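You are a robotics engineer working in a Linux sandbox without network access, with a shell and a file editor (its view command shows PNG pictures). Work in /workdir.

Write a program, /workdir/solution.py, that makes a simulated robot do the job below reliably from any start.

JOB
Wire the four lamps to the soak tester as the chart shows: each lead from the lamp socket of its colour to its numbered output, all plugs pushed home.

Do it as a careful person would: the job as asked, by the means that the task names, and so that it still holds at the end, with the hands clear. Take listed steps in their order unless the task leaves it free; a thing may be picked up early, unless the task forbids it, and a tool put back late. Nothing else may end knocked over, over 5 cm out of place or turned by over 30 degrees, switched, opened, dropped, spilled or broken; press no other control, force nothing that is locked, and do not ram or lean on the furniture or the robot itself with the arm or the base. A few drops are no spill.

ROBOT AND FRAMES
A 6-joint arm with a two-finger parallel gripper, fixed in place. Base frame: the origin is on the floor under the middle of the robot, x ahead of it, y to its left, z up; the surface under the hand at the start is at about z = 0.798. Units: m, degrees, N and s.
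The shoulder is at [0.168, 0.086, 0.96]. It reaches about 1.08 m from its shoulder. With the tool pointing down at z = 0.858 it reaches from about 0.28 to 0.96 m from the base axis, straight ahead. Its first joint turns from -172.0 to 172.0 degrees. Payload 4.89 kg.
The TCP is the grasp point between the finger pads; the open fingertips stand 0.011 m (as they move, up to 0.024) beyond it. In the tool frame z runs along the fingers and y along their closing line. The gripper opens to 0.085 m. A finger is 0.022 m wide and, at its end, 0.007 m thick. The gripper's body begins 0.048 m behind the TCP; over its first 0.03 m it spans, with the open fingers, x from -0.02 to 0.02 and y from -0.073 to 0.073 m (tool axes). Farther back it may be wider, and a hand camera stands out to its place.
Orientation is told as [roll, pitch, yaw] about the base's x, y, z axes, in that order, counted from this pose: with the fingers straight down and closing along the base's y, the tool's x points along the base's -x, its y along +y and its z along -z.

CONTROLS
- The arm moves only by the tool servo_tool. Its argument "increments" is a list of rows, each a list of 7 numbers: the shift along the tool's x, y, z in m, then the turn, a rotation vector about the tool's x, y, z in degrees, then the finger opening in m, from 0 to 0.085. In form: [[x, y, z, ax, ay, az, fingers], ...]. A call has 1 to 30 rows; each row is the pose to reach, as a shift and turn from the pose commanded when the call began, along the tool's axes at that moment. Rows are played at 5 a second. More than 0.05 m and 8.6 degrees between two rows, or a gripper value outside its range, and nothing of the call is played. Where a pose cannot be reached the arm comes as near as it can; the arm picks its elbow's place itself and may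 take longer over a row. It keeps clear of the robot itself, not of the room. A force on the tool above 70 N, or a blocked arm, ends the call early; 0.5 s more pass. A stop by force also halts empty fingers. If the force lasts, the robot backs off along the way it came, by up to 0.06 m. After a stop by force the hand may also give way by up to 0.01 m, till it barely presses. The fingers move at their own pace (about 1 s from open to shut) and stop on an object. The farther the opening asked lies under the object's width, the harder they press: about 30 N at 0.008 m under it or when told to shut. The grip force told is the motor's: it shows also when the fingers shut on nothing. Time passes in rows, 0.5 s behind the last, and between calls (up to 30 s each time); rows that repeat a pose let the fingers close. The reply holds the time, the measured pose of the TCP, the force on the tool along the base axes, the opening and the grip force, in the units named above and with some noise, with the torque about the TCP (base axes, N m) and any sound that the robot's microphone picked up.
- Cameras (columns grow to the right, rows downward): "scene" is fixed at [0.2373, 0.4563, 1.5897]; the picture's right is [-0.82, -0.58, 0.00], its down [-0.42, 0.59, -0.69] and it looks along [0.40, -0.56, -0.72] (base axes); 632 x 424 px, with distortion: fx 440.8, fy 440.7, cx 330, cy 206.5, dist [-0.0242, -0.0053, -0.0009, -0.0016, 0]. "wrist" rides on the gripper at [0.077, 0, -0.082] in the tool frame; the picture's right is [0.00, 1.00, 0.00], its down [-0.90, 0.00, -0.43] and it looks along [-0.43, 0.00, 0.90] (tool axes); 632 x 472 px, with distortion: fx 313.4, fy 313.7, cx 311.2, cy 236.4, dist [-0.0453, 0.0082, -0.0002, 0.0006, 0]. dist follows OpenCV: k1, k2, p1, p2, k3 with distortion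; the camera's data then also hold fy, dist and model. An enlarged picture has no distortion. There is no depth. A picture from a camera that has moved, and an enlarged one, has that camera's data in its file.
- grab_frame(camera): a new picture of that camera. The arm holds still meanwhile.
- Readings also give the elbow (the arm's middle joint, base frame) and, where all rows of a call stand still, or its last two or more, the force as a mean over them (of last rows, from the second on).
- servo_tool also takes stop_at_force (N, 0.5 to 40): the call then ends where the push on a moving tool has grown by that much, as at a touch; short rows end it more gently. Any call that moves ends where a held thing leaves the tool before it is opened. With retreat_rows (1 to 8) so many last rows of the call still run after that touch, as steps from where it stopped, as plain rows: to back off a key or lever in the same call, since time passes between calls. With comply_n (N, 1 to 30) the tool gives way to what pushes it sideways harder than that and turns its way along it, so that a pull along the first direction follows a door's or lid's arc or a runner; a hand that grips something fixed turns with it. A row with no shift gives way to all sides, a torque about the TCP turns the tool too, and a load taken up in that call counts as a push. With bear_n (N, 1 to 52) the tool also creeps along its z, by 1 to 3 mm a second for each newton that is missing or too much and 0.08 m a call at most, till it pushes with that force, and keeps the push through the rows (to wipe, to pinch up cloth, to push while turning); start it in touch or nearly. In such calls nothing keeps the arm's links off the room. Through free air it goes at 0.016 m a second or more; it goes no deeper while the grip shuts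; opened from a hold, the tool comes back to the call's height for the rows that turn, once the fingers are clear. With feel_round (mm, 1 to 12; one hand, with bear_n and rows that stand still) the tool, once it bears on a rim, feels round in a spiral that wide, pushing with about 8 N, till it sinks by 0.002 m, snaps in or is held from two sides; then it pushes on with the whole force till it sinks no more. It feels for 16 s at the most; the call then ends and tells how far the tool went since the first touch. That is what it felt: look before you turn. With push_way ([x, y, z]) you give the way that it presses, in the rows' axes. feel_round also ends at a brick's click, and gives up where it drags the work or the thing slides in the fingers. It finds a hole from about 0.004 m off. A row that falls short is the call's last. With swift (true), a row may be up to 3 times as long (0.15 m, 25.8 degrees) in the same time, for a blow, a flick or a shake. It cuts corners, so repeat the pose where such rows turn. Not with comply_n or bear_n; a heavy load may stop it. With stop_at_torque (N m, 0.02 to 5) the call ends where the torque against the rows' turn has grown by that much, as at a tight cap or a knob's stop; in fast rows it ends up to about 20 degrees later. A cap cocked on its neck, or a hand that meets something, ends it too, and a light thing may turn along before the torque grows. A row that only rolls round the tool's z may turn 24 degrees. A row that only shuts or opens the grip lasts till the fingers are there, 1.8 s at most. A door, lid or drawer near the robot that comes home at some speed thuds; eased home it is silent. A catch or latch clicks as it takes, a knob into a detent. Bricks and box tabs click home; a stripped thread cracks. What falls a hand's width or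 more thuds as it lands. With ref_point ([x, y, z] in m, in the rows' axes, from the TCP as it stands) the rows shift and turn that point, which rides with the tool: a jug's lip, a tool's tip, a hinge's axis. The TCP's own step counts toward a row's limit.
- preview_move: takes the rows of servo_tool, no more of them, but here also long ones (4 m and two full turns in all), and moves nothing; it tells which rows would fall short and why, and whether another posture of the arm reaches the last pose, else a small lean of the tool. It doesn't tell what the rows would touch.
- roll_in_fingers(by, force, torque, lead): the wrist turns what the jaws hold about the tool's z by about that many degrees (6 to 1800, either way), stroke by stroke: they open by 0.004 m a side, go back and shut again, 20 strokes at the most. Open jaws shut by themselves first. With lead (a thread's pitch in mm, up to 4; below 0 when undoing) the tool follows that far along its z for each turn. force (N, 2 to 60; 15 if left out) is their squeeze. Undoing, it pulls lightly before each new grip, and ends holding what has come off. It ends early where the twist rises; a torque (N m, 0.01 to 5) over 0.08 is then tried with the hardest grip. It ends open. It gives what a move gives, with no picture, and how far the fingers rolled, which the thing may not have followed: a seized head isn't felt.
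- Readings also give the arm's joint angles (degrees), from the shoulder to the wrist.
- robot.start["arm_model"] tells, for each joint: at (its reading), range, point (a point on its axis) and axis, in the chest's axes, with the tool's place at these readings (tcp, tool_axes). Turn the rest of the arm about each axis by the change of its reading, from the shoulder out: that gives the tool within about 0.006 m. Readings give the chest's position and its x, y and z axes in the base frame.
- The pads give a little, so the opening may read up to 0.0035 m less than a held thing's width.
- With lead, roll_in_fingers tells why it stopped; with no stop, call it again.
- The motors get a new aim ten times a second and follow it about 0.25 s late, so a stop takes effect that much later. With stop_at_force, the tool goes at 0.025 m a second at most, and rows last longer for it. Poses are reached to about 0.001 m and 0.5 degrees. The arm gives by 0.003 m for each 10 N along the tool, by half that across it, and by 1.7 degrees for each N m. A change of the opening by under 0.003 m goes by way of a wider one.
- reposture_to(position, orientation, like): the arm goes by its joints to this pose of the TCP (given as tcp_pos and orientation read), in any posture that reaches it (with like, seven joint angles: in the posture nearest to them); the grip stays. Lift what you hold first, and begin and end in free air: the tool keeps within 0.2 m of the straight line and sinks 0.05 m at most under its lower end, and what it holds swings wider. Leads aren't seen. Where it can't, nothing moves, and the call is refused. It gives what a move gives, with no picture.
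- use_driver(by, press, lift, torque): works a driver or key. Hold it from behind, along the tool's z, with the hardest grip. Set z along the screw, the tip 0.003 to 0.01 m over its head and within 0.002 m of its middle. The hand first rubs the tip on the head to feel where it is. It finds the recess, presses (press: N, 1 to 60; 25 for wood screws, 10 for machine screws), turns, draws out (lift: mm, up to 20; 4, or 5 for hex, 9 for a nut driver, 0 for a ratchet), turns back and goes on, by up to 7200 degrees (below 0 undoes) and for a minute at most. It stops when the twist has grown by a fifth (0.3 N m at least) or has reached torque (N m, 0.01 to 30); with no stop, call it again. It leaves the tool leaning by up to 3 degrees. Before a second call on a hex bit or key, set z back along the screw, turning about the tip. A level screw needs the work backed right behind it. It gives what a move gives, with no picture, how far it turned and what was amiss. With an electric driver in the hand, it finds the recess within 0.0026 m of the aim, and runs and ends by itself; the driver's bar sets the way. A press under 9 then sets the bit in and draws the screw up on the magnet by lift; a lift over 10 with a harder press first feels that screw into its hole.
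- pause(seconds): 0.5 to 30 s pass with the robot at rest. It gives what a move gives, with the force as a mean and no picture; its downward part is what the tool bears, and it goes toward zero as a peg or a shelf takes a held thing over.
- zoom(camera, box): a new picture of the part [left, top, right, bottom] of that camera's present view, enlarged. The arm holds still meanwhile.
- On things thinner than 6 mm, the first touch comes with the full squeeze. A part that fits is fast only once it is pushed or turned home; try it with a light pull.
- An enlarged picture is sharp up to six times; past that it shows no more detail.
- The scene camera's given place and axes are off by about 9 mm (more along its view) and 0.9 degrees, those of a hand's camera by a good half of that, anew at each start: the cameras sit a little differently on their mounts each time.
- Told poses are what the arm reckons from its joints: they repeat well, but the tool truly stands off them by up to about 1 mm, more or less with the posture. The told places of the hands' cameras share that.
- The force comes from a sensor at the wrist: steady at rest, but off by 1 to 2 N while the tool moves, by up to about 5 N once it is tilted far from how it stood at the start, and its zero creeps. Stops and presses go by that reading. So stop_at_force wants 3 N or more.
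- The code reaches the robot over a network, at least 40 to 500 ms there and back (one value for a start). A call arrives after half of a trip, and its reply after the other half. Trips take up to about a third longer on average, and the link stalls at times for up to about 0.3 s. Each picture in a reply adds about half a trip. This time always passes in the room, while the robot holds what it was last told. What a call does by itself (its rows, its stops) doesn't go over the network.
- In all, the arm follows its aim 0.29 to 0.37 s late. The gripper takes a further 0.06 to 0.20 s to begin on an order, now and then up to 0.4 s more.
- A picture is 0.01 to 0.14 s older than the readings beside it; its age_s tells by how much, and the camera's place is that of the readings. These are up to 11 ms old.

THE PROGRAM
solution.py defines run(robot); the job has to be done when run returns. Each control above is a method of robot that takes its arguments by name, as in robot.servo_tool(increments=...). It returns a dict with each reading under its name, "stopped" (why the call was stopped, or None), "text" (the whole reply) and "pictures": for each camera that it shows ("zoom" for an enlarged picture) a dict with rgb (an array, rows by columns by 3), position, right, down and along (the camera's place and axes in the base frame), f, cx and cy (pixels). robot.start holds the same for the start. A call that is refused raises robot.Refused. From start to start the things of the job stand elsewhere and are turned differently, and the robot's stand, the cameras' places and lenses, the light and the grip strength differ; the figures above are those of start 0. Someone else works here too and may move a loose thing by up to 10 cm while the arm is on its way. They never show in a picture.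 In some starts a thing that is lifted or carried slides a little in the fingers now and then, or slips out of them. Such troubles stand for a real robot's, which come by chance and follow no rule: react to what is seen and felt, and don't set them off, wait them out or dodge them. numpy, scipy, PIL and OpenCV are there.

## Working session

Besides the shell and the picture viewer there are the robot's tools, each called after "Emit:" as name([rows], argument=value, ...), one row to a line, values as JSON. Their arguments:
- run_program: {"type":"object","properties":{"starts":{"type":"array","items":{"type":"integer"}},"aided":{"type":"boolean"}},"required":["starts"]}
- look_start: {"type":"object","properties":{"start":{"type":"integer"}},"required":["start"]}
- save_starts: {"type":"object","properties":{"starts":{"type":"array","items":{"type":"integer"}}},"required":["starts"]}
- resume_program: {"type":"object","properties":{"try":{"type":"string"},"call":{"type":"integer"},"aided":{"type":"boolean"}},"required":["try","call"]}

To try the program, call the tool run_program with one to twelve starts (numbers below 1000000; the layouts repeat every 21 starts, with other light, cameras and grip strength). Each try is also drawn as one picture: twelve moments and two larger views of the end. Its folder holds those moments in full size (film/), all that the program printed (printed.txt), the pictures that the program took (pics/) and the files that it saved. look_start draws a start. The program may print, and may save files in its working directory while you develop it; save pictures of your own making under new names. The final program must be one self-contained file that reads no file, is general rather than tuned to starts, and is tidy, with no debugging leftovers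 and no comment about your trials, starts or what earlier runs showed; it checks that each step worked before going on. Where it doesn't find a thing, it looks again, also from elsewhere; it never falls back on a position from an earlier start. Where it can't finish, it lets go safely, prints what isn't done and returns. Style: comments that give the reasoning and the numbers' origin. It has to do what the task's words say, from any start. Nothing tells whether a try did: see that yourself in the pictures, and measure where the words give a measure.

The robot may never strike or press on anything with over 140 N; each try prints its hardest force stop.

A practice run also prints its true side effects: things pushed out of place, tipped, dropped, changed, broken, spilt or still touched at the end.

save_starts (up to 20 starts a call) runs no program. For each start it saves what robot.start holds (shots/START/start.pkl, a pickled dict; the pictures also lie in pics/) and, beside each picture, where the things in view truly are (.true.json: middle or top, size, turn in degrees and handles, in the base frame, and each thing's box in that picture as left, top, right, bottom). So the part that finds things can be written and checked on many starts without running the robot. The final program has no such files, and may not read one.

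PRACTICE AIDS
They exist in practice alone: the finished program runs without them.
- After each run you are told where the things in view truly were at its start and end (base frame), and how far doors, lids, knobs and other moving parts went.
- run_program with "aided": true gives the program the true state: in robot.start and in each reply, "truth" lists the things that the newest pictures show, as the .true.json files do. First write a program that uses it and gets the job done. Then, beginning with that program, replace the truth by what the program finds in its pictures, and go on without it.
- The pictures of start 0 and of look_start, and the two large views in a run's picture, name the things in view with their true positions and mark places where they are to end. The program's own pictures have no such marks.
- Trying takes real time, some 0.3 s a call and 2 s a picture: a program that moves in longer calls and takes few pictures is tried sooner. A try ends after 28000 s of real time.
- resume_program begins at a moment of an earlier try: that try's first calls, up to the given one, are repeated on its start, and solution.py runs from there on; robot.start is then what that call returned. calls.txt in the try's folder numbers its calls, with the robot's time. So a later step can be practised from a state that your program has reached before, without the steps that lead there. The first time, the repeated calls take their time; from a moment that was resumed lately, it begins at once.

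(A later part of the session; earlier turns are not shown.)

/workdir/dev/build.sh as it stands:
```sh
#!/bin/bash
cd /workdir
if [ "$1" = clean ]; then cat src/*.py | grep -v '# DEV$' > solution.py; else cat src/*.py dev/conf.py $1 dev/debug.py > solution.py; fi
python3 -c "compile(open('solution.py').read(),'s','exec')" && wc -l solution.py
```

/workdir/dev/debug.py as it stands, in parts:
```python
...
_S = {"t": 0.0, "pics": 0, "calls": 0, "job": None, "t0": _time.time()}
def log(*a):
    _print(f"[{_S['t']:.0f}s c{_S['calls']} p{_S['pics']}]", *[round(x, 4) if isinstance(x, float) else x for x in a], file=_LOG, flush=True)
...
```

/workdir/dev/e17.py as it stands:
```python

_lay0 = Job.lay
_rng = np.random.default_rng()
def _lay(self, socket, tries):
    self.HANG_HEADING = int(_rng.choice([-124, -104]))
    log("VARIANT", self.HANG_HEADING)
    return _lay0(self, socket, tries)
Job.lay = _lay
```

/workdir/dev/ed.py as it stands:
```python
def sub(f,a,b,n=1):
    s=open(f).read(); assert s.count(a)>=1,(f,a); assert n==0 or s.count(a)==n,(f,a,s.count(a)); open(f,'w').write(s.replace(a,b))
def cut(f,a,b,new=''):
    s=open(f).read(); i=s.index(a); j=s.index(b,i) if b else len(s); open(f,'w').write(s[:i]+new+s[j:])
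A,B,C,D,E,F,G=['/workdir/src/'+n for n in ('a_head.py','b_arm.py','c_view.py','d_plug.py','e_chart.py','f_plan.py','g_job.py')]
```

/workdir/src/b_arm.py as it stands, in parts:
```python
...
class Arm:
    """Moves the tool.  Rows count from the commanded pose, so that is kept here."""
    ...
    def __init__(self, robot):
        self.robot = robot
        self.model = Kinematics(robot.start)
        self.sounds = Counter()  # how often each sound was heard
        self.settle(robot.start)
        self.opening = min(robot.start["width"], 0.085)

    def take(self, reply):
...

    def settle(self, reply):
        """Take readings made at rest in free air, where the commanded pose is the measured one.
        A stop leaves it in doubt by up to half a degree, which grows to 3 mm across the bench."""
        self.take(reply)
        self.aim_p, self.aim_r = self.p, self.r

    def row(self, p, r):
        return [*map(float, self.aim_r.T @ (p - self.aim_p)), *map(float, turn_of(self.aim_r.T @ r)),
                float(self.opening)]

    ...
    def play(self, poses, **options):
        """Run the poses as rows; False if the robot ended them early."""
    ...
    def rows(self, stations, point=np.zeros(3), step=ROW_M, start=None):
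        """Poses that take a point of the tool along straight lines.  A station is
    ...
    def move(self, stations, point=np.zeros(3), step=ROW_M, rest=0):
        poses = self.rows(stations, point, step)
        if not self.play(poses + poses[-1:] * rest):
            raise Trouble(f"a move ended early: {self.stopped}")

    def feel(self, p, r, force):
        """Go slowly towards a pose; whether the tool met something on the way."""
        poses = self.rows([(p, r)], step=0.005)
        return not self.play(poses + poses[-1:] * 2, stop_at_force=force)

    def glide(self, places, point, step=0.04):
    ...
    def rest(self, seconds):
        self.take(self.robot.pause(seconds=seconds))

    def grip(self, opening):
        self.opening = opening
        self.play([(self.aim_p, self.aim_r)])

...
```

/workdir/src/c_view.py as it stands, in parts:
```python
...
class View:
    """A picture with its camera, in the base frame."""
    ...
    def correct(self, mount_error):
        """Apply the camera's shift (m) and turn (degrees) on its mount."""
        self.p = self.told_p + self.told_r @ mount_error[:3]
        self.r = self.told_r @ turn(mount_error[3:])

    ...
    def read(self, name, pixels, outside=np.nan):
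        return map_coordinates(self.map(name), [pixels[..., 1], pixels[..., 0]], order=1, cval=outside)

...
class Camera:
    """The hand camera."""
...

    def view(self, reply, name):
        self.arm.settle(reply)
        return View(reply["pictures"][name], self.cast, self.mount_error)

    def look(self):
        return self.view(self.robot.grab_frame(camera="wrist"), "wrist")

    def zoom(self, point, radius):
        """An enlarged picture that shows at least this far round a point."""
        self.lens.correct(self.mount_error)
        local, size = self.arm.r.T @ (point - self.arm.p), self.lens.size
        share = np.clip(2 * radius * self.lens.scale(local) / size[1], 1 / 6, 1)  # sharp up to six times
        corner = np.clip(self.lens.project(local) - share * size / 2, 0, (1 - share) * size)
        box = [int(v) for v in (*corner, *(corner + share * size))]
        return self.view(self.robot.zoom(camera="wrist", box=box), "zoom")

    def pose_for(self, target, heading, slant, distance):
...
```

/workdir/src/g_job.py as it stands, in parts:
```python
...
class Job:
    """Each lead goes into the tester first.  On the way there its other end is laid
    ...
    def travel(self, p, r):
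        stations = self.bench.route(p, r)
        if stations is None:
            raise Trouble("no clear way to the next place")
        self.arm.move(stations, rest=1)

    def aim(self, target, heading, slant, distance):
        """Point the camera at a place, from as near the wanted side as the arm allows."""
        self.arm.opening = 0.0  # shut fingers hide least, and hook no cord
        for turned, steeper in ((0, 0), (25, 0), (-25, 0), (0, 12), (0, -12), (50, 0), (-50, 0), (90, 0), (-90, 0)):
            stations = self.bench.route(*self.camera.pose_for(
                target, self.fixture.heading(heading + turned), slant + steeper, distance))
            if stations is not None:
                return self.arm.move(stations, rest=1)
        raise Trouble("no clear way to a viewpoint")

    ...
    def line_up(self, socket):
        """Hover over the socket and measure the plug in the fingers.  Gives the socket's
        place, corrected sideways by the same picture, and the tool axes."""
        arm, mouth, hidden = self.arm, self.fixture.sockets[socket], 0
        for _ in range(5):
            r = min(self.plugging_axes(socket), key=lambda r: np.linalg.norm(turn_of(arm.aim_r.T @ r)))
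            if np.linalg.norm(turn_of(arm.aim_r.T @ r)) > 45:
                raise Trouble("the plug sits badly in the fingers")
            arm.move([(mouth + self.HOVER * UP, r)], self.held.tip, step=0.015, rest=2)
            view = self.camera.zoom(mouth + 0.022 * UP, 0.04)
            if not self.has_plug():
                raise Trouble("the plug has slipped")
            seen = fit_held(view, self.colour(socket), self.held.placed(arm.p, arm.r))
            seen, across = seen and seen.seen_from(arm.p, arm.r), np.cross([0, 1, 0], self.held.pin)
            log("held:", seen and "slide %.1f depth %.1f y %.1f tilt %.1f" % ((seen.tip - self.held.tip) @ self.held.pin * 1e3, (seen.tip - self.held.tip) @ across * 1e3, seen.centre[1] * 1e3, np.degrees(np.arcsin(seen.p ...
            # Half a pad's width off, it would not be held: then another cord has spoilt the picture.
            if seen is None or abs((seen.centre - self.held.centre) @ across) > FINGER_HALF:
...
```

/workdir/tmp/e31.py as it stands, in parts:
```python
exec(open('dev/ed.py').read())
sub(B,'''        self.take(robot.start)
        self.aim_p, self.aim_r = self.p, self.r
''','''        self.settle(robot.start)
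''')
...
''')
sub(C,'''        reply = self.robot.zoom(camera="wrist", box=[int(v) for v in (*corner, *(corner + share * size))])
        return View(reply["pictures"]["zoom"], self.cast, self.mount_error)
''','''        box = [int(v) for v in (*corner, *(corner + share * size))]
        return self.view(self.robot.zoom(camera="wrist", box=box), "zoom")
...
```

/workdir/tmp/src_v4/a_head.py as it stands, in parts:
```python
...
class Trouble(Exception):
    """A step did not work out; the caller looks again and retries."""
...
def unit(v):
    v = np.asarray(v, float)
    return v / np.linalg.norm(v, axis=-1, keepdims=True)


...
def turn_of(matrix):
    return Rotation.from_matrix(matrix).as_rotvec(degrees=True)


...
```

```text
    if not any(self.attempt("Finding the fixture and the chart", self.survey, aside) for aside in (0, 15, -15, 0)):
           ~~~^^^^^^^^^^^^^^^^^^^^^^^^^^^^^^^^^^^^^^^^^^^^^^^^^^^^^^^^^^^^^^^^^^^^^^^^^^^^^^^^^^^^^^^^^^^^^^^^^^^^
  File "solution.py", line 1821, in <genexpr>
    if not any(self.attempt("Finding the fixture and the chart", self.survey, aside) for aside in (0, 15, -15, 0)):
               ~~~~~~~~~~~~^^^^^^^^^^^^^^^^^^^^^^^^^^^^^^^^^^^^^^^^^^^^^^^^^^^^^^^^^
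  File "solution.py", line 1734, in attempt
    step(*arguments)
    ~~~~^^^^^^^^^^^^
  File "solution.py", line 1228, in survey
    self.place(self.sight_fixture())
               ~~~~~~~~~~~~~~~~~~^^
  File "solution.py", line 1207, in sight_fixture
    views = [self.camera.look(), View(scene, colour_cast(scene))]
             ~~~~~~~~~~~~~~~~^^
  File "solution.py", line 413, in look
    return self.view(self.robot.grab_frame(camera="wrist"), "wrist")
           ~~~~~~~~~^^^^^^^^^^^^^^^^^^^^^^^^^^^^^^^^^^^^^^^^^^^^^^^^
  File "solution.py", line 409, in view
    self.arm.settle(reply)
    ~~~~~~~~~~~~~~~^^^^^^^
  File "solution.py", line 208, in settle
    self.take(reply)
    ~~~~~~~~~^^^^^^^
  File "solution.py", line 196, in take
    self.p = np.array(reply["tcp_pos"])
                      ~~~~~^^^^^^^^^^^
KeyError: 'tcp_pos'

start 19: the program crashed; ended at 1 s after 1 calls; force stops 0; side effects: none; picture: runs/026_start19/film.png
truly, at the start (base frame, m): orange test lead middle [0.623, 0.086, 0.744]; orange plug middle [0.476, 0.074, 0.747], turned -86.0 degrees; orange plug middle [0.768, 0.107, 0.748], turned -77.0 degrees; blue test lead middle [0.624, -0.505, 0.743]; blue plug middle [0.478, -0.502, 0.747], turned -91.0 degrees; blue plug middle [0.771, -0.507, 0.747], turned -91.0 degrees; orange test lead middle [0.699, 0.102, 0.743]; orange plug middle [0.564, 0.151, 0.747], turned -109.0 degrees; orange plug middle [0.835, 0.055, 0.747], turned -108.0 degrees; blue test lead middle [0.7, -0.541, 0.743]; blue plug middle [0.557, -0.552, 0.747], turned -85.0 degrees; blue plug middle [0.843, -0.528, 0.747], turned -85.0 degrees; orange test lead middle [0.634, 0.19, 0.743]; orange plug middle [0.488, 0.187, 0.747], turned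 -89.0 degrees; orange plug middle [0.781, 0.192, 0.747], turned -89.0 degrees; blue test lead middle [0.674, -0.589, 0.743]
truly, at the end (base frame, m): orange test lead middle [0.623, 0.086, 0.744]; orange plug middle [0.476, 0.074, 0.747], turned -86.0 degrees; orange plug middle [0.768, 0.107, 0.748], turned -77.0 degrees; blue test lead middle [0.624, -0.505, 0.743]; blue plug middle [0.478, -0.502, 0.747], turned -91.0 degrees; blue plug middle [0.771, -0.507, 0.747], turned -91.0 degrees; orange test lead middle [0.699, 0.102, 0.743]; orange plug middle [0.564, 0.151, 0.747], turned -109.0 degrees; orange plug middle [0.835, 0.055, 0.747], turned -108.0 degrees; blue test lead middle [0.7, -0.541, 0.743]; blue plug middle [0.557, -0.552, 0.747], turned -85.0 degrees; blue plug middle [0.843, -0.528, 0.747], turned -85.0 degrees; orange test lead middle [0.634, 0.19, 0.743]; orange plug middle [0.488, 0.187, 0.747], turned -89.0 degrees; orange plug middle [0.781, 0.192, 0.747], turned -89.0 degrees; blue test lead middle [0.674, -0.589, 0.743]

Traceback (most recent call last):
  File "solution.py", line 1917, in run
    try: _run(_Robot(robot))
         ~~~~^^^^^^^^^^^^^^^
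  File "solution.py", line 1835, in run
    job.work()
    ~~~~~~~~^^
  File "solution.py", line 1821, in work
    if not any(self.attempt("Finding the fixture and the chart", self.survey, aside) for aside in (0, 15, -15, 0)):
           ~~~^^^^^^^^^^^^^^^^^^^^^^^^^^^^^^^^^^^^^^^^^^^^^^^^^^^^^^^^^^^^^^^^^^^^^^^^^^^^^^^^^^^^^^^^^^^^^^^^^^^^
  File "solution.py", line 1821, in <genexpr>
    if not any(self.attempt("Finding the fixture and the chart", self.survey, aside) for aside in (0, 15, -15, 0)):
               ~~~~~~~~~~~~^^^^^^^^^^^^^^^^^^^^^^^^^^^^^^^^^^^^^^^^^^^^^^^^^^^^^^^^^
  File "solution.py", line 1734, in attempt
    step(*arguments)
    ~~~~^^^^^^^^^^^^
  File "solution.py", line 1228, in survey
    self.place(self.sight_fixture())
               ~~~~~~~~~~~~~~~~~~^^
  File "solution.py", line 1207, in sight_fixture
    views = [self.camera.look(), View(scene, colour_cast(scene))]
             ~~~~~~~~~~~~~~~~^^
  File "solution.py", line 413, in look
    return self.view(self.robot.grab_frame(camera="wrist"), "wrist")
           ~~~~~~~~~^^^^^^^^^^^^^^^^^^^^^^^^^^^^^^^^^^^^^^^^^^^^^^^^
  File "solution.py", line 409, in view
    self.arm.settle(reply)
    ~~~~~~~~~~~~~~~^^^^^^^
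  File "solution.py", line 208, in settle
    self.take(reply)
    ~~~~~~~~~^^^^^^^
  File "solution.py", line 196, in take
    self.p = np.array(reply["tcp_pos"])
                      ~~~~~^^^^^^^^^^^
KeyError: 'tcp_pos'

start 21: the program crashed; ended at 0 s after 1 calls; force stops 0; side effects: none; picture: runs/026_start21/film.png
truly, at the start (base frame, m): orange test lead middle [0.624, 0.036, 0.743]; orange plug middle [0.477, 0.023, 0.747], turned -79.0 degrees; orange plug middle [0.77, 0.027, 0.747], turned -95.0 degrees; blue test lead middle [0.605, -0.558, 0.743]; blue plug middle [0.458, -0.551, 0.747], turned -93.0 degrees; blue plug middle [0.751, -0.565, 0.747], turned -95.0 degrees; orange test lead middle [0.532, 0.064, 0.743]; orange plug middle [0.388, 0.059, 0.747], turned -87.0 degrees; orange plug middle [0.676, 0.066, 0.747], turned -89.0 degrees; blue test lead middle [0.663, -0.628, 0.743]; blue plug middle [0.52, -0.61, 0.747], turned -97.0 degrees; blue plug middle [0.806, -0.644, 0.747], turned -95.0 degrees; orange test lead middle [0.54, 0.122, 0.743]; orange plug middle [0.394, 0.115, 0.747], turned -88.0 degrees; orange plug middle [0.687, 0.127, 0.747], turned -88.0 degrees; blue test lead middle [0.571, -0.627, 0.745]
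truly, at the end (base frame, m): orange test lead middle [0.624, 0.036, 0.743]; orange plug middle [0.477, 0.023, 0.747], turned -79.0 degrees; orange plug middle [0.77, 0.027, 0.747], turned -95.0 degrees; blue test lead middle [0.605, -0.558, 0.743]; blue plug middle [0.458, -0.551, 0.747], turned -93.0 degrees; blue plug middle [0.751, -0.565, 0.747], turned -95.0 degrees; orange test lead middle [0.532, 0.064, 0.743]; orange plug middle [0.388, 0.059, 0.747], turned -87.0 degrees; orange plug middle [0.676, 0.066, 0.747], turned -89.0 degrees; blue test lead middle [0.663, -0.628, 0.743]; blue plug middle [0.52, -0.61, 0.747], turned -97.0 degrees; blue plug middle [0.806, -0.644, 0.747], turned -95.0 degrees; orange test lead middle [0.54, 0.122, 0.743]; orange plug middle [0.394, 0.115, 0.747], turned -88.0 degrees; orange plug middle [0.687, 0.127, 0.747], turned -88.0 degrees; blue test lead middle [0.571, -0.627, 0.745]

Traceback (most recent call last):
  File "solution.py", line 1917, in run
    try: _run(_Robot(robot))
         ~~~~^^^^^^^^^^^^^^^
  File "solution.py", line 1835, in run
    job.work()
    ~~~~~~~~^^
  File "solution.py", line 1821, in work
    if not any(self.attempt("Finding the fixture and the chart", self.survey, aside) for aside in (0, 15, -15, 0)):
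           ~~~^^^^^^^^^^^^^^^^^^^^^^^^^^^^^^^^^^^^^^^^^^^^^^^^^^^^^^^^^^^^^^^^^^^^^^^^^^^^^^^^^^^^^^^^^^^^^^^^^^^^
  File "solution.py", line 1821, in <genexpr>
    if not any(self.attempt("Finding the fixture and the chart", self.survey, aside) for aside in (0, 15, -15, 0)):
               ~~~~~~~~~~~~^^^^^^^^^^^^^^^^^^^^^^^^^^^^^^^^^^^^^^^^^^^^^^^^^^^^^^^^^
  File "solution.py", line 1734, in attempt
    step(*arguments)
    ~~~~^^^^^^^^^^^^
  File "solution.py", line 1228, in survey
    self.place(self.sight_fixture())
               ~~~~~~~~~~~~~~~~~~^^
  File "solution.py", line 1207, in sight_fixture
    views = [self.camera.look(), View(scene, colour_cast(scene))]
             ~~~~~~~~~~~~~~~~^^
  File "solution.py", line 413, in look
    return self.view(self.robot.grab_frame(camera="wrist"), "wrist")
           ~~~~~~~~~^^^^^^^^^^^^^^^^^^^^^^^^^^^^^^^^^^^^^^^^^^^^^^^^
  File "solution.py", line 409, in view
    self.arm.settle(reply)
    ~~~~~~~~~~~~~~~^^^^^^^
  File "solution.py", line 208, in settle
    self.take(reply)
    ~~~~~~~~~^^^^^^^
  File "solution.py", line 196, in take
    self.p = np.array(reply["tcp_pos"])
                      ~~~~~^^^^^^^^^^^
KeyError: 'tcp_pos'

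start 22: the program crashed; ended at 0 s after 1 calls; force stops 0; side effects: none; picture: runs/026_start22/film.png
truly, at the start (base frame, m): orange test lead middle [0.6, 0.188, 0.743]; orange plug middle [0.453, 0.196, 0.747], turned -93.0 degrees; orange plug middle [0.746, 0.179, 0.747], turned -93.0 degrees; blue test lead middle [0.58, -0.406, 0.743]; blue plug middle [0.434, -0.402, 0.747], turned -91.0 degrees; blue plug middle [0.727, -0.408, 0.747], turned -91.0 degrees; orange test lead middle [0.716, 0.26, 0.743]; orange plug middle [0.573, 0.251, 0.747], turned -88.0 degrees; orange plug middle [0.859, 0.271, 0.747], turned -87.0 degrees; blue test lead middle [0.713, -0.445, 0.743]; blue plug middle [0.57, -0.443, 0.748], turned -93.0 degrees; blue plug middle [0.857, -0.436, 0.748], turned -84.0 degrees; orange test lead middle [0.624, 0.305, 0.744]; orange plug middle [0.49, 0.365, 0.747], turned -114.0 degrees; orange plug middle [0.755, 0.238, 0.748], turned -118.0 degrees; blue test lead middle [0.637, -0.472, 0.743]
truly, at the end (base frame, m): orange test lead middle [0.6, 0.188, 0.743]; orange plug middle [0.453, 0.196, 0.747], turned -93.0 degrees; orange plug middle [0.746, 0.179, 0.747], turned -93.0 degrees; blue test lead middle [0.58, -0.406, 0.743]; blue plug middle [0.434, -0.402, 0.747], turned -91.0 degrees; blue plug middle [0.727, -0.408, 0.747], turned -91.0 degrees; orange test lead middle [0.716, 0.26, 0.743]; orange plug middle [0.573, 0.251, 0.747], turned -88.0 degrees; orange plug middle [0.859, 0.271, 0.747], turned -87.0 degrees; blue test lead middle [0.713, -0.445, 0.743]; blue plug middle [0.57, -0.443, 0.748], turned -93.0 degrees; blue plug middle [0.857, -0.436, 0.748], turned -84.0 degrees; orange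 test lead middle [0.624, 0.305, 0.744]; orange plug middle [0.49, 0.365, 0.747], turned -114.0 degrees; orange plug middle [0.755, 0.238, 0.748], turned -118.0 degrees; blue test lead middle [0.637, -0.472, 0.743]

Traceback (most recent call last):
  File "solution.py", line 1917, in run
    try: _run(_Robot(robot))
         ~~~~^^^^^^^^^^^^^^^
  File "solution.py", line 1835, in run
    job.work()
    ~~~~~~~~^^
  File "solution.py", line 1821, in work
    if not any(self.attempt("Finding the fixture and the chart", self.survey, aside) for aside in (0, 15, -15, 0)):
           ~~~^^^^^^^^^^^^^^^^^^^^^^^^^^^^^^^^^^^^^^^^^^^^^^^^^^^^^^^^^^^^^^^^^^^^^^^^^^^^^^^^^^^^^^^^^^^^^^^^^^^^
  File "solution.py", line 1821, in <genexpr>
    if not any(self.attempt("Finding the fixture and the chart", self.survey, aside) for aside in (0, 15, -15, 0)):
               ~~~~~~~~~~~~^^^^^^^^^^^^^^^^^^^^^^^^^^^^^^^^^^^^^^^^^^^^^^^^^^^^^^^^^
  File "solution.py", line 1734, in attempt
    step(*arguments)
    ~~~~^^^^^^^^^^^^
  File "solution.py", line 1228, in survey
    self.place(self.sight_fixture())
               ~~~~~~~~~~~~~~~~~~^^
  File "solution.py", line 1207, in sight_fixture
    views = [self.camera.look(), View(scene, colour_cast(scene))]
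             ~~~~~~~~~~~~~~~~^^
  File "solution.py", line 413, in look
    return self.view(self.robot.grab_frame(camera="wrist"), "wrist")
           ~~~~~~~~~^^^^^^^^^^^^^^^^^^^^^^^^^^^^^^^^^^^^^^^^^^^^^^^^
  File "solution.py", line 409, in view
    self.arm.settle(reply)
    ~~~~~~~~~~~~~~~^^^^^^^
  File "solution.py", line 208, in settle
    self.take(reply)
    ~~~~~~~~~^^^^^^^
  File "solution.py", line 196, in take
    self.p = np.array(reply["tcp_pos"])
                      ~~~~~^^^^^^^^^^^
KeyError: 'tcp_pos'

start 30: the program crashed; ended at 0 s after 1 calls; force stops 0; side effects: none; picture: runs/026_start30/film.png
truly, at the start (base frame, m): orange test lead middle [0.558, -0.279, 0.743]; orange plug middle [0.455, -0.175, 0.747], turned -136.0 degrees; orange plug middle [0.66, -0.385, 0.747], turned -136.0 degrees; blue test lead middle [0.133, -0.709, 0.743]; blue plug middle [0.026, -0.609, 0.747], turned -133.0 degrees; blue plug middle [0.241, -0.809, 0.747], turned -133.0 degrees; orange test lead middle [0.589, -0.254, 0.743]; orange plug middle [0.491, -0.149, 0.747], turned -137.0 degrees; orange plug middle [0.689, -0.358, 0.747], turned -137.0 degrees; blue test lead middle [0.179, -0.797, 0.743]; blue plug middle [0.082, -0.69, 0.747], turned -137.0 degrees; blue plug middle [0.277, -0.902, 0.747], turned -137.0 degrees; orange test lead middle [0.708, -0.315, 0.743]; orange plug middle [0.613, -0.202, 0.747], turned -140.0 degrees; orange plug middle [0.801, -0.428, 0.747], turned -140.0 degrees; blue test lead middle [0.105, -0.795, 0.743]
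truly, at the end (base frame, m): orange test lead middle [0.558, -0.279, 0.743]; orange plug middle [0.455, -0.175, 0.747], turned -136.0 degrees; orange plug middle [0.66, -0.385, 0.747], turned -136.0 degrees; blue test lead middle [0.133, -0.709, 0.743]; blue plug middle [0.026, -0.609, 0.747], turned -133.0 degrees; blue plug middle [0.241, -0.809, 0.747], turned -133.0 degrees; orange test lead middle [0.589, -0.254, 0.743]; orange plug middle [0.491, -0.149, 0.747], turned -137.0 degrees; orange plug middle [0.689, -0.358, 0.747], turned -137.0 degrees; blue test lead middle [0.179, -0.797, 0.743]; blue plug middle [0.082, -0.69, 0.747], turned -137.0 degrees; blue plug middle [0.277, -0.902, 0.747], turned -137.0 degrees; orange test lead middle [0.708, -0.315, 0.743]; orange plug middle [0.613, -0.202, 0.747], turned -140.0 degrees; orange plug middle [0.801, -0.428, 0.747], turned -140.0 degrees; blue test lead middle [0.105, -0.795, 0.743]

Traceback (most recent call last):
  File "solution.py", line 1917, in run
    try: _run(_Robot(robot))
         ~~~~^^^^^^^^^^^^^^^
  File "solution.py", line 1835, in run
    job.work()
    ~~~~~~~~^^
  File "solution.py", line 1821, in work
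    if not any(self.attempt("Finding the fixture and the chart", self.survey, aside) for aside in (0, 15, -15, 0)):
           ~~~^^^^^^^^^^^^^^^^^^^^^^^^^^^^^^^^^^^^^^^^^^^^^^^^^^^^^^^^^^^^^^^^^^^^^^^^^^^^^^^^^^^^^^^^^^^^^^^^^^^^
  File "solution.py", line 1821, in <genexpr>
    if not any(self.attempt("Finding the fixture and the chart", self.survey, aside) for aside in (0, 15, -15, 0)):
               ~~~~~~~~~~~~^^^^^^^^^^^^^^^^^^^^^^^^^^^^^^^^^^^^^^^^^^^^^^^^^^^^^^^^^
  File "solution.py", line 1734, in attempt
    step(*arguments)
    ~~~~^^^^^^^^^^^^
  File "solution.py", line 1228, in survey
    self.place(self.sight_fixture())
               ~~~~~~~~~~~~~~~~~~^^
  File "solution.py", line 1207, in sight_fixture
    views = [self.camera.look(), View(scene, colour_cast(scene))]
             ~~~~~~~~~~~~~~~~^^
  File "solution.py", line 413, in look
    return self.view(self.robot.grab_frame(camera="wrist"), "wrist")
           ~~~~~~~~~^^^^^^^^^^^^^^^^^^^^^^^^^^^^^^^^^^^^^^^^^^^^^^^^
  File "solution.py", line 409, in view
    self.arm.settle(reply)
    ~~~~~~~~~~~~~~~^^^^^^^
  File "solution.py", line 208, in settle
    self.take(reply)
    ~~~~~~~~~^^^^^^^
  File "solution.py", line 196, in take
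    self.p = np.array(reply["tcp_pos"])
                      ~~~~~^^^^^^^^^^^
KeyError: 'tcp_pos'

start 34: the program crashed; ended at 1 s after 1 calls; force stops 0; side effects: none; picture: runs/026_start34/film.png
truly, at the start (base frame, m): orange test lead middle [0.329, 0.455, 0.743]; orange plug middle [0.22, 0.357, 0.747], turned -48.0 degrees; blue test lead middle [0.755, 0.043, 0.743]; blue plug middle [0.657, -0.066, 0.747], turned -42.0 degrees; blue plug middle [0.853, 0.152, 0.747], turned -42.0 degrees; orange test lead middle [0.301, 0.487, 0.743]; orange plug middle [0.199, 0.386, 0.747], turned -45.0 degrees; orange plug middle [0.402, 0.589, 0.747], turned -45.0 degrees; blue test lead middle [0.795, 0.027, 0.743]; blue plug middle [0.696, -0.077, 0.747], turned -43.0 degrees; blue plug middle [0.892, 0.133, 0.747], turned -43.0 degrees; orange test lead middle [0.303, 0.59, 0.743]; orange plug middle [0.215, 0.473, 0.747], turned -37.0 degrees; orange plug middle [0.393, 0.706, 0.747], turned -37.0 degrees; blue test lead middle [0.9, 0.071, 0.743]; blue plug middle [0.806, -0.042, 0.747], turned -40.0 degrees
truly, at the end (base frame, m): orange test lead middle [0.329, 0.455, 0.743]; orange plug middle [0.22, 0.357, 0.747], turned -48.0 degrees; blue test lead middle [0.755, 0.043, 0.743]; blue plug middle [0.657, -0.066, 0.747], turned -42.0 degrees; blue plug middle [0.853, 0.152, 0.747], turned -42.0 degrees; orange test lead middle [0.301, 0.487, 0.743]; orange plug middle [0.199, 0.386, 0.747], turned -45.0 degrees; orange plug middle [0.402, 0.589, 0.747], turned -45.0 degrees; blue test lead middle [0.795, 0.027, 0.743]; blue plug middle [0.696, -0.077, 0.747], turned -43.0 degrees; blue plug middle [0.892, 0.133, 0.747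], turned -43.0 degrees; orange test lead middle [0.303, 0.59, 0.743]; orange plug middle [0.215, 0.473, 0.747], turned -37.0 degrees; orange plug middle [0.393, 0.706, 0.747], turned -37.0 degrees; blue test lead middle [0.9, 0.071, 0.743]; blue plug middle [0.806, -0.042, 0.747], turned -40.0 degrees

Traceback (most recent call last):
  File "solution.py", line 1917, in run
    try: _run(_Robot(robot))
         ~~~~^^^^^^^^^^^^^^^
  File "solution.py", line 1835, in run
    job.work()
    ~~~~~~~~^^
  File "solution.py", line 1821, in work
    if not any(self.attempt("Finding the fixture and the chart", self.survey, aside) for aside in (0, 15, -15, 0)):
           ~~~^^^^^^^^^^^^^^^^^^^^^^^^^^^^^^^^^^^^^^^^^^^^^^^^^^^^^^^^^^^^^^^^^^^^^^^^^^^^^^^^^^^^^^^^^^^^^^^^^^^^
  File "solution.py", line 1821, in <genexpr>
    if not any(self.attempt("Finding the fixture and the chart", self.survey, aside) for aside in (0, 15, -15, 0)):
               ~~~~~~~~~~~~^^^^^^^^^^^^^^^^^^^^^^^^^^^^^^^^^^^^^^^^^^^^^^^^^^^^^^^^^
  File "solution.py", line 1734, in attempt
    step(*arguments)
    ~~~~^^^^^^^^^^^^
  File "solution.py", line 1228, in survey
    self.place(self.sight_fixture())
               ~~~~~~~~~~~~~~~~~~^^
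  File "solution.py", line 1207, in sight_fixture
    views = [self.camera.look(), View(scene, colour_cast(scene))]
             ~~~~~~~~~~~~~~~~^^
  File "solution.py", line 413, in look
    return self.view(self.robot.grab_frame(camera="wrist"), "wrist")
           ~~~~~~~~~^^^^^^^^^^^^^^^^^^^^^^^^^^^^^^^^^^^^^^^^^^^^^^^^
  File "solution.py", line 409, in view
    self.arm.settle(reply)
    ~~~~~~~~~~~~~~~^^^^^^^
  File "solution.py", line 208, in settle
    self.take(reply)
    ~~~~~~~~~^^^^^^^
  File "solution.py", line 196, in take
    self.p = np.array(reply["tcp_pos"])
                      ~~~~~^^^^^^^^^^^
KeyError: 'tcp_pos'
```

```bash
cd /workdir; cat > tmp/e32.py <<'EOF'
exec(open('dev/ed.py').read())
sub(B,'''        self.settle(robot.start)
''','''        self.take(robot.start)
        self.aim_p, self.aim_r = self.p, self.r
''')
cut(B,'    def settle(self, reply):','    def row(self, p, r):')
sub(B,'''    def grip(self, opening):''','''    def settle(self):
        """Come to rest in free air, where the commanded pose is the measured one.  A stop
        leaves it in doubt by up to half a degree, which grows to 3 mm across the bench."""
        self.rest(0.5)
        self.aim_p, self.aim_r = self.p, self.r

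    def grip(self, opening):''')
cut(C,'    def view(self, reply, name):','    def zoom(self, point, radius):','''    def look(self):
        self.arm.settle()
        return View(self.robot.grab_frame(camera="wrist")["pictures"]["wrist"], self.cast, self.mount_error)

''')
sub(C,'''        box = [int(v) for v in (*corner, *(corner + share * size))]
        return self.view(self.robot.zoom(camera="wrist", box=box), "zoom")
''','''        reply = self.robot.zoom(camera="wrist", box=[int(v) for v in (*corner, *(corner + share * size))])
        return View(reply["pictures"]["zoom"], self.cast, self.mount_error)
''')
sub(C,'''round a point."""
        self.lens.correct(self.mount_error)
''','''round a point."""
        self.arm.settle()
        self.lens.correct(self.mount_error)
''')
sub(G,'''                return self.arm.move(stations, rest=1)
        raise Trouble("no clear way to a viewpoint")''','''                return self.arm.move(stations)
        raise Trouble("no clear way to a viewpoint")''')
sub(G,'''self.held.tip, step=0.015, rest=2)''','''self.held.tip, step=0.015)''')
sub(G,'''                arm.move(stations, rest=1)
                fixture = find''','''                arm.move(stations)
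                fixture = find''')
EOF
python3 tmp/e32.py; cat > dev/e18.py <<'EOF'

Job.TIME_LIMIT = 100
_z = Camera.zoom
def _zoom(self, *a):
    v = _z(self, *a)
    if not hasattr(self, "_once"): self._once = 1; log("ZOOMREPLY", list(_S["reply"].keys()), _S["reply"]["text"])
    return v
Camera.zoom = _zoom
_st = Arm.settle
def _settle(self):
    p, r = self.aim_p, self.aim_r
    _st(self)
    log("settle", (self.p - p) * 1e3, turn_of(self.r @ r.T))
Arm.settle = _settle
EOF
dev/build.sh dev/e18.py
```

```text
1923 solution.py
```

Emit:
run_program(starts=[11], aided=true)

```text
start 11: the program ran to its end; ended at 120 s after 68 calls; force stops 0; side effects: none; picture: runs/027_start11/film.png
truly, at the start (base frame, m): orange test lead middle [0.608, 0.073, 0.743]; orange plug middle [0.461, 0.075, 0.747], turned -91.0 degrees; orange plug middle [0.755, 0.07, 0.747], turned -91.0 degrees; blue test lead middle [0.711, -0.487, 0.743]; blue plug middle [0.565, -0.492, 0.747], turned -88.0 degrees; blue plug middle [0.858, -0.48, 0.747], turned -88.0 degrees; orange test lead middle [0.736, 0.146, 0.743]; orange plug middle [0.593, 0.141, 0.747], turned -87.0 degrees; orange plug middle [0.88, 0.155, 0.747], turned -85.0 degrees; blue test lead middle [0.687, -0.558, 0.745]; blue plug middle [0.546, -0.536, 0.747], turned -102.0 degrees; blue plug middle [0.831, -0.56, 0.747], turned -91.0 degrees; orange test lead middle [0.693, 0.214, 0.744]; orange plug middle [0.548, 0.187, 0.747], turned -82.0 degrees; orange plug middle [0.838, 0.237, 0.747], turned -82.0 degrees; blue test lead middle [0.641, -0.551, 0.743]
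truly, at the end (base frame, m): orange test lead middle [0.607, 0.069, 0.743]; orange plug middle [0.461, 0.076, 0.748], turned -95.0 degrees; orange plug middle [0.754, 0.069, 0.748], turned -89.0 degrees; blue test lead middle [0.712, -0.489, 0.743]; blue plug middle [0.566, -0.505, 0.748], turned -83.0 degrees; blue plug middle [0.858, -0.482, 0.747], turned -87.0 degrees; orange test lead middle [0.707, -0.487, 0.809]; orange plug middle [0.725, -0.42, 0.813], turned -159.0 degrees; orange plug middle [0.612, -0.493, 0.752], turned 125.0 degrees; blue test lead middle [0.687, -0.558, 0.745]; blue plug middle [0.546, -0.536, 0.747], turned -102.0 degrees; blue plug middle [0.831, -0.56, 0.747], turned -91.0 degrees; orange test lead middle [0.693, 0.214, 0.744]; orange plug middle [0.548, 0.187, 0.747], turned -82.0 degrees; orange plug middle [0.838, 0.237, 0.747], turned -82.0 degrees; blue test lead middle [0.641, -0.551, 0.743]
Not done: lamp D, blue lead, to output 6.
```

```bash
cd /workdir; grep -E -A3 "ZOOMREPLY" runs/027_start11/log.txt | cut -c1-600; grep -E "settle|push|PRINT|STOP" runs/027_start11/log.txt | sed -E 's/ +/ /g' | cut -c1-130
```

```text
[30s c22 p6] ZOOMREPLY ['stopped', 'text', '1.54 times; it has an f, cx and cy of its own', 'truth', 'pictures'] 1.54 times; it has an f, cx and cy of its own
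[30s c22 p6] CHART {10: 0, 8: 1, 9: 2, 12: 3, 11: 4, 14: 5, 15: 6, 13: 7} [ 0.173  0.089 -0.056] -2.674
[30s c22 p6] > wire 15
[37s c25 p6] settle [ 0.506 -0.597 -0.297] [-0.3   -0.    -0.013]
[1s c1 p0] settle [0. 0. 0.] [-0.1 -0. -0. ]
[8s c5 p1] settle [ 0.173 0.014 -0.193] [-0.001 0.2 -0.295]
[14s c9 p2] settle [-0.464 0.016 0.372] [0.1 0.001 0.218]
[19s c13 p3] settle [0.2 0.097 0.096] [-0.01 -0.344 0.045]
[25s c17 p4] settle [1.313 0.238 0.588] [-0.001 0.2 -0.382]
[30s c21 p5] settle [-0.45 0.673 -0.597] [0.089 0. 0.433]
[37s c25 p6] settle [ 0.506 -0.597 -0.297] [-0.3 -0. -0.013]
[45s c29 p7] settle [0.175 0.32 0.04 ] [ 0.064 0.003 -0.175]
[72s c39 p8] settle [ 1.224 -0.69 -1.347] [ 0.159 0.171 -0.02 ]
[85s c45 p9] settle [ 0.504 -0.068 0.902] [-0.058 -0.299 0.181]
[90s c48 p10] push 4.5 [ 0.587 0.015 -1.904] [ 2.92 -3.16 4.68]
[92s c49 p10] push 7.0 [ 0.679 0.221 -3.143] [ 2.86 -2.26 7.6 ]
[94s c50 p10] push 15.5 [ 0.779 0.325 -9.044] [ 0.58 -0.11 12.51]
[95s c51 p10] push 10.0 [ 0.737 0.275 -9.104] [ 3.44 -3.13 3.58]
[105s c57 p10] settle [0.555 0.002 0.567] [ 0. 0. -0.213]
[105s c58 p11] PRINT Output 8: the free end cannot be gripped where it lies.
[116s c65 p11] settle [ 0.105 0. -0.106] [-0.083 0.2 0.031]
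[119s c68 p12] PRINT Not done: lamp A, orange lead, to output 3.
[119s c68 p12] PRINT Not done: lamp A, blue lead, to output 1.
[119s c68 p12] PRINT Not done: lamp B, orange lead, to output 2.
[119s c68 p12] PRINT Not done: lamp B, blue lead, to output 5.
[119s c68 p12] PRINT Not done: lamp C, orange lead, to output 4.
[119s c68 p12] PRINT Not done: lamp C, blue lead, to output 7.
[119s c68 p12] PRINT Not done: lamp D, orange lead, to output 8.
[119s c68 p12] PRINT Not done: lamp D, blue lead, to output 6.
```

```bash
cd /workdir; grep -h -E "STOP|REACH" runs/0[12]*/log.txt | sed -E 's/^\[[^]]*\] //; s/[0-9.]+/N/g' | sort | uniq -c | sort -rn | cut -c1-330 | head -12
cat > tmp/e33.py <<'EOF'
exec(open('dev/ed.py').read())
import shutil
shutil.copy('tmp/src_v4/b_arm.py',B); shutil.copy('tmp/src_v4/c_view.py',C)
sub(G,'''                return self.arm.move(stations)
        raise Trouble("no clear way to a viewpoint")''','''                return self.arm.move(stations, rest=1)
        raise Trouble("no clear way to a viewpoint")''')
sub(G,'''self.held.tip, step=0.015)
''','''self.held.tip, step=0.015, rest=2)
            arm.recentre()
''')
sub(G,'''                arm.move(stations)
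                fixture = find''','''                arm.move(stations, rest=1)
                fixture = find''')
sub(B,'''        poses = self.rows([(p, r)], step=0.005)
        return not self.play(poses + poses[-1:] * 2, stop_at_force=force)
''','''        poses, way = self.rows([(p, r)], step=0.005), unit(p - self.aim_p)
        if self.play(poses + poses[-1:] * 2, stop_at_force=force):
            return False
        if "on the row's line" in self.stopped:  # the measured pose is off by what the touch bends
            self.aim_p, self.aim_r = p + way * ((self.p - p) @ way), r
        return True

    def recentre(self):
        """At rest in free air, poses are reached to about 1 mm.  Any more is an error in the
        commanded pose as kept here, which a stop has left behind."""
        if np.linalg.norm(self.aim_p - self.p) > 0.0016:
            log("recentre", (self.aim_p - self.p) * 1e3, turn_of(self.aim_r @ self.r.T))  # DEV
            self.aim_p = self.p
''')
EOF
python3 tmp/e33.py; dev/build.sh dev/e17.py; grep -n "feel(" src/g_job.py
```

```text
     78 STOP stopped in row N: the force on the tool changed by as much as was asked; the commanded pose now lies on the row's line, as far along as the tool got
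     19 STOP stopped in row N: the force on the tool passed its limit at N N (the readings are from after the stop); the commanded pose is now the measured one
      8 STOP stopped in row N: the held thing left the tool; the commanded pose is now the measured one
      6 REACH ["out of reach, approached as far as the arm can: row N (row N: the arm would meet the robot's body; short by N m and N degrees)"]
      4 STOP stopped in row N: the arm was blocked (forearm on something outside); the commanded pose is now the measured one
      3 REACH time_s: N
      2 REACH ['out of reach, approached as far as the arm can: row N (row N: joint N at its end (N is at the shoulder); short by N m and N degrees)']
      1 STOP stopped in row N: the arm was blocked; the commanded pose is now the measured one
1921 solution.py
202:        if arm.feel(grip.p + sag, grip.r, 7) and np.linalg.norm(arm.p - grip.p) > 0.003:
303:            if arm.feel(p - 0.003 * UP, r, 4) and arm.p[2] > p[2] + 0.003:
588:                    arm.feel(grip.p, grip.r, 4)
603:                arm.feel(grip.p, grip.r, 4)
```

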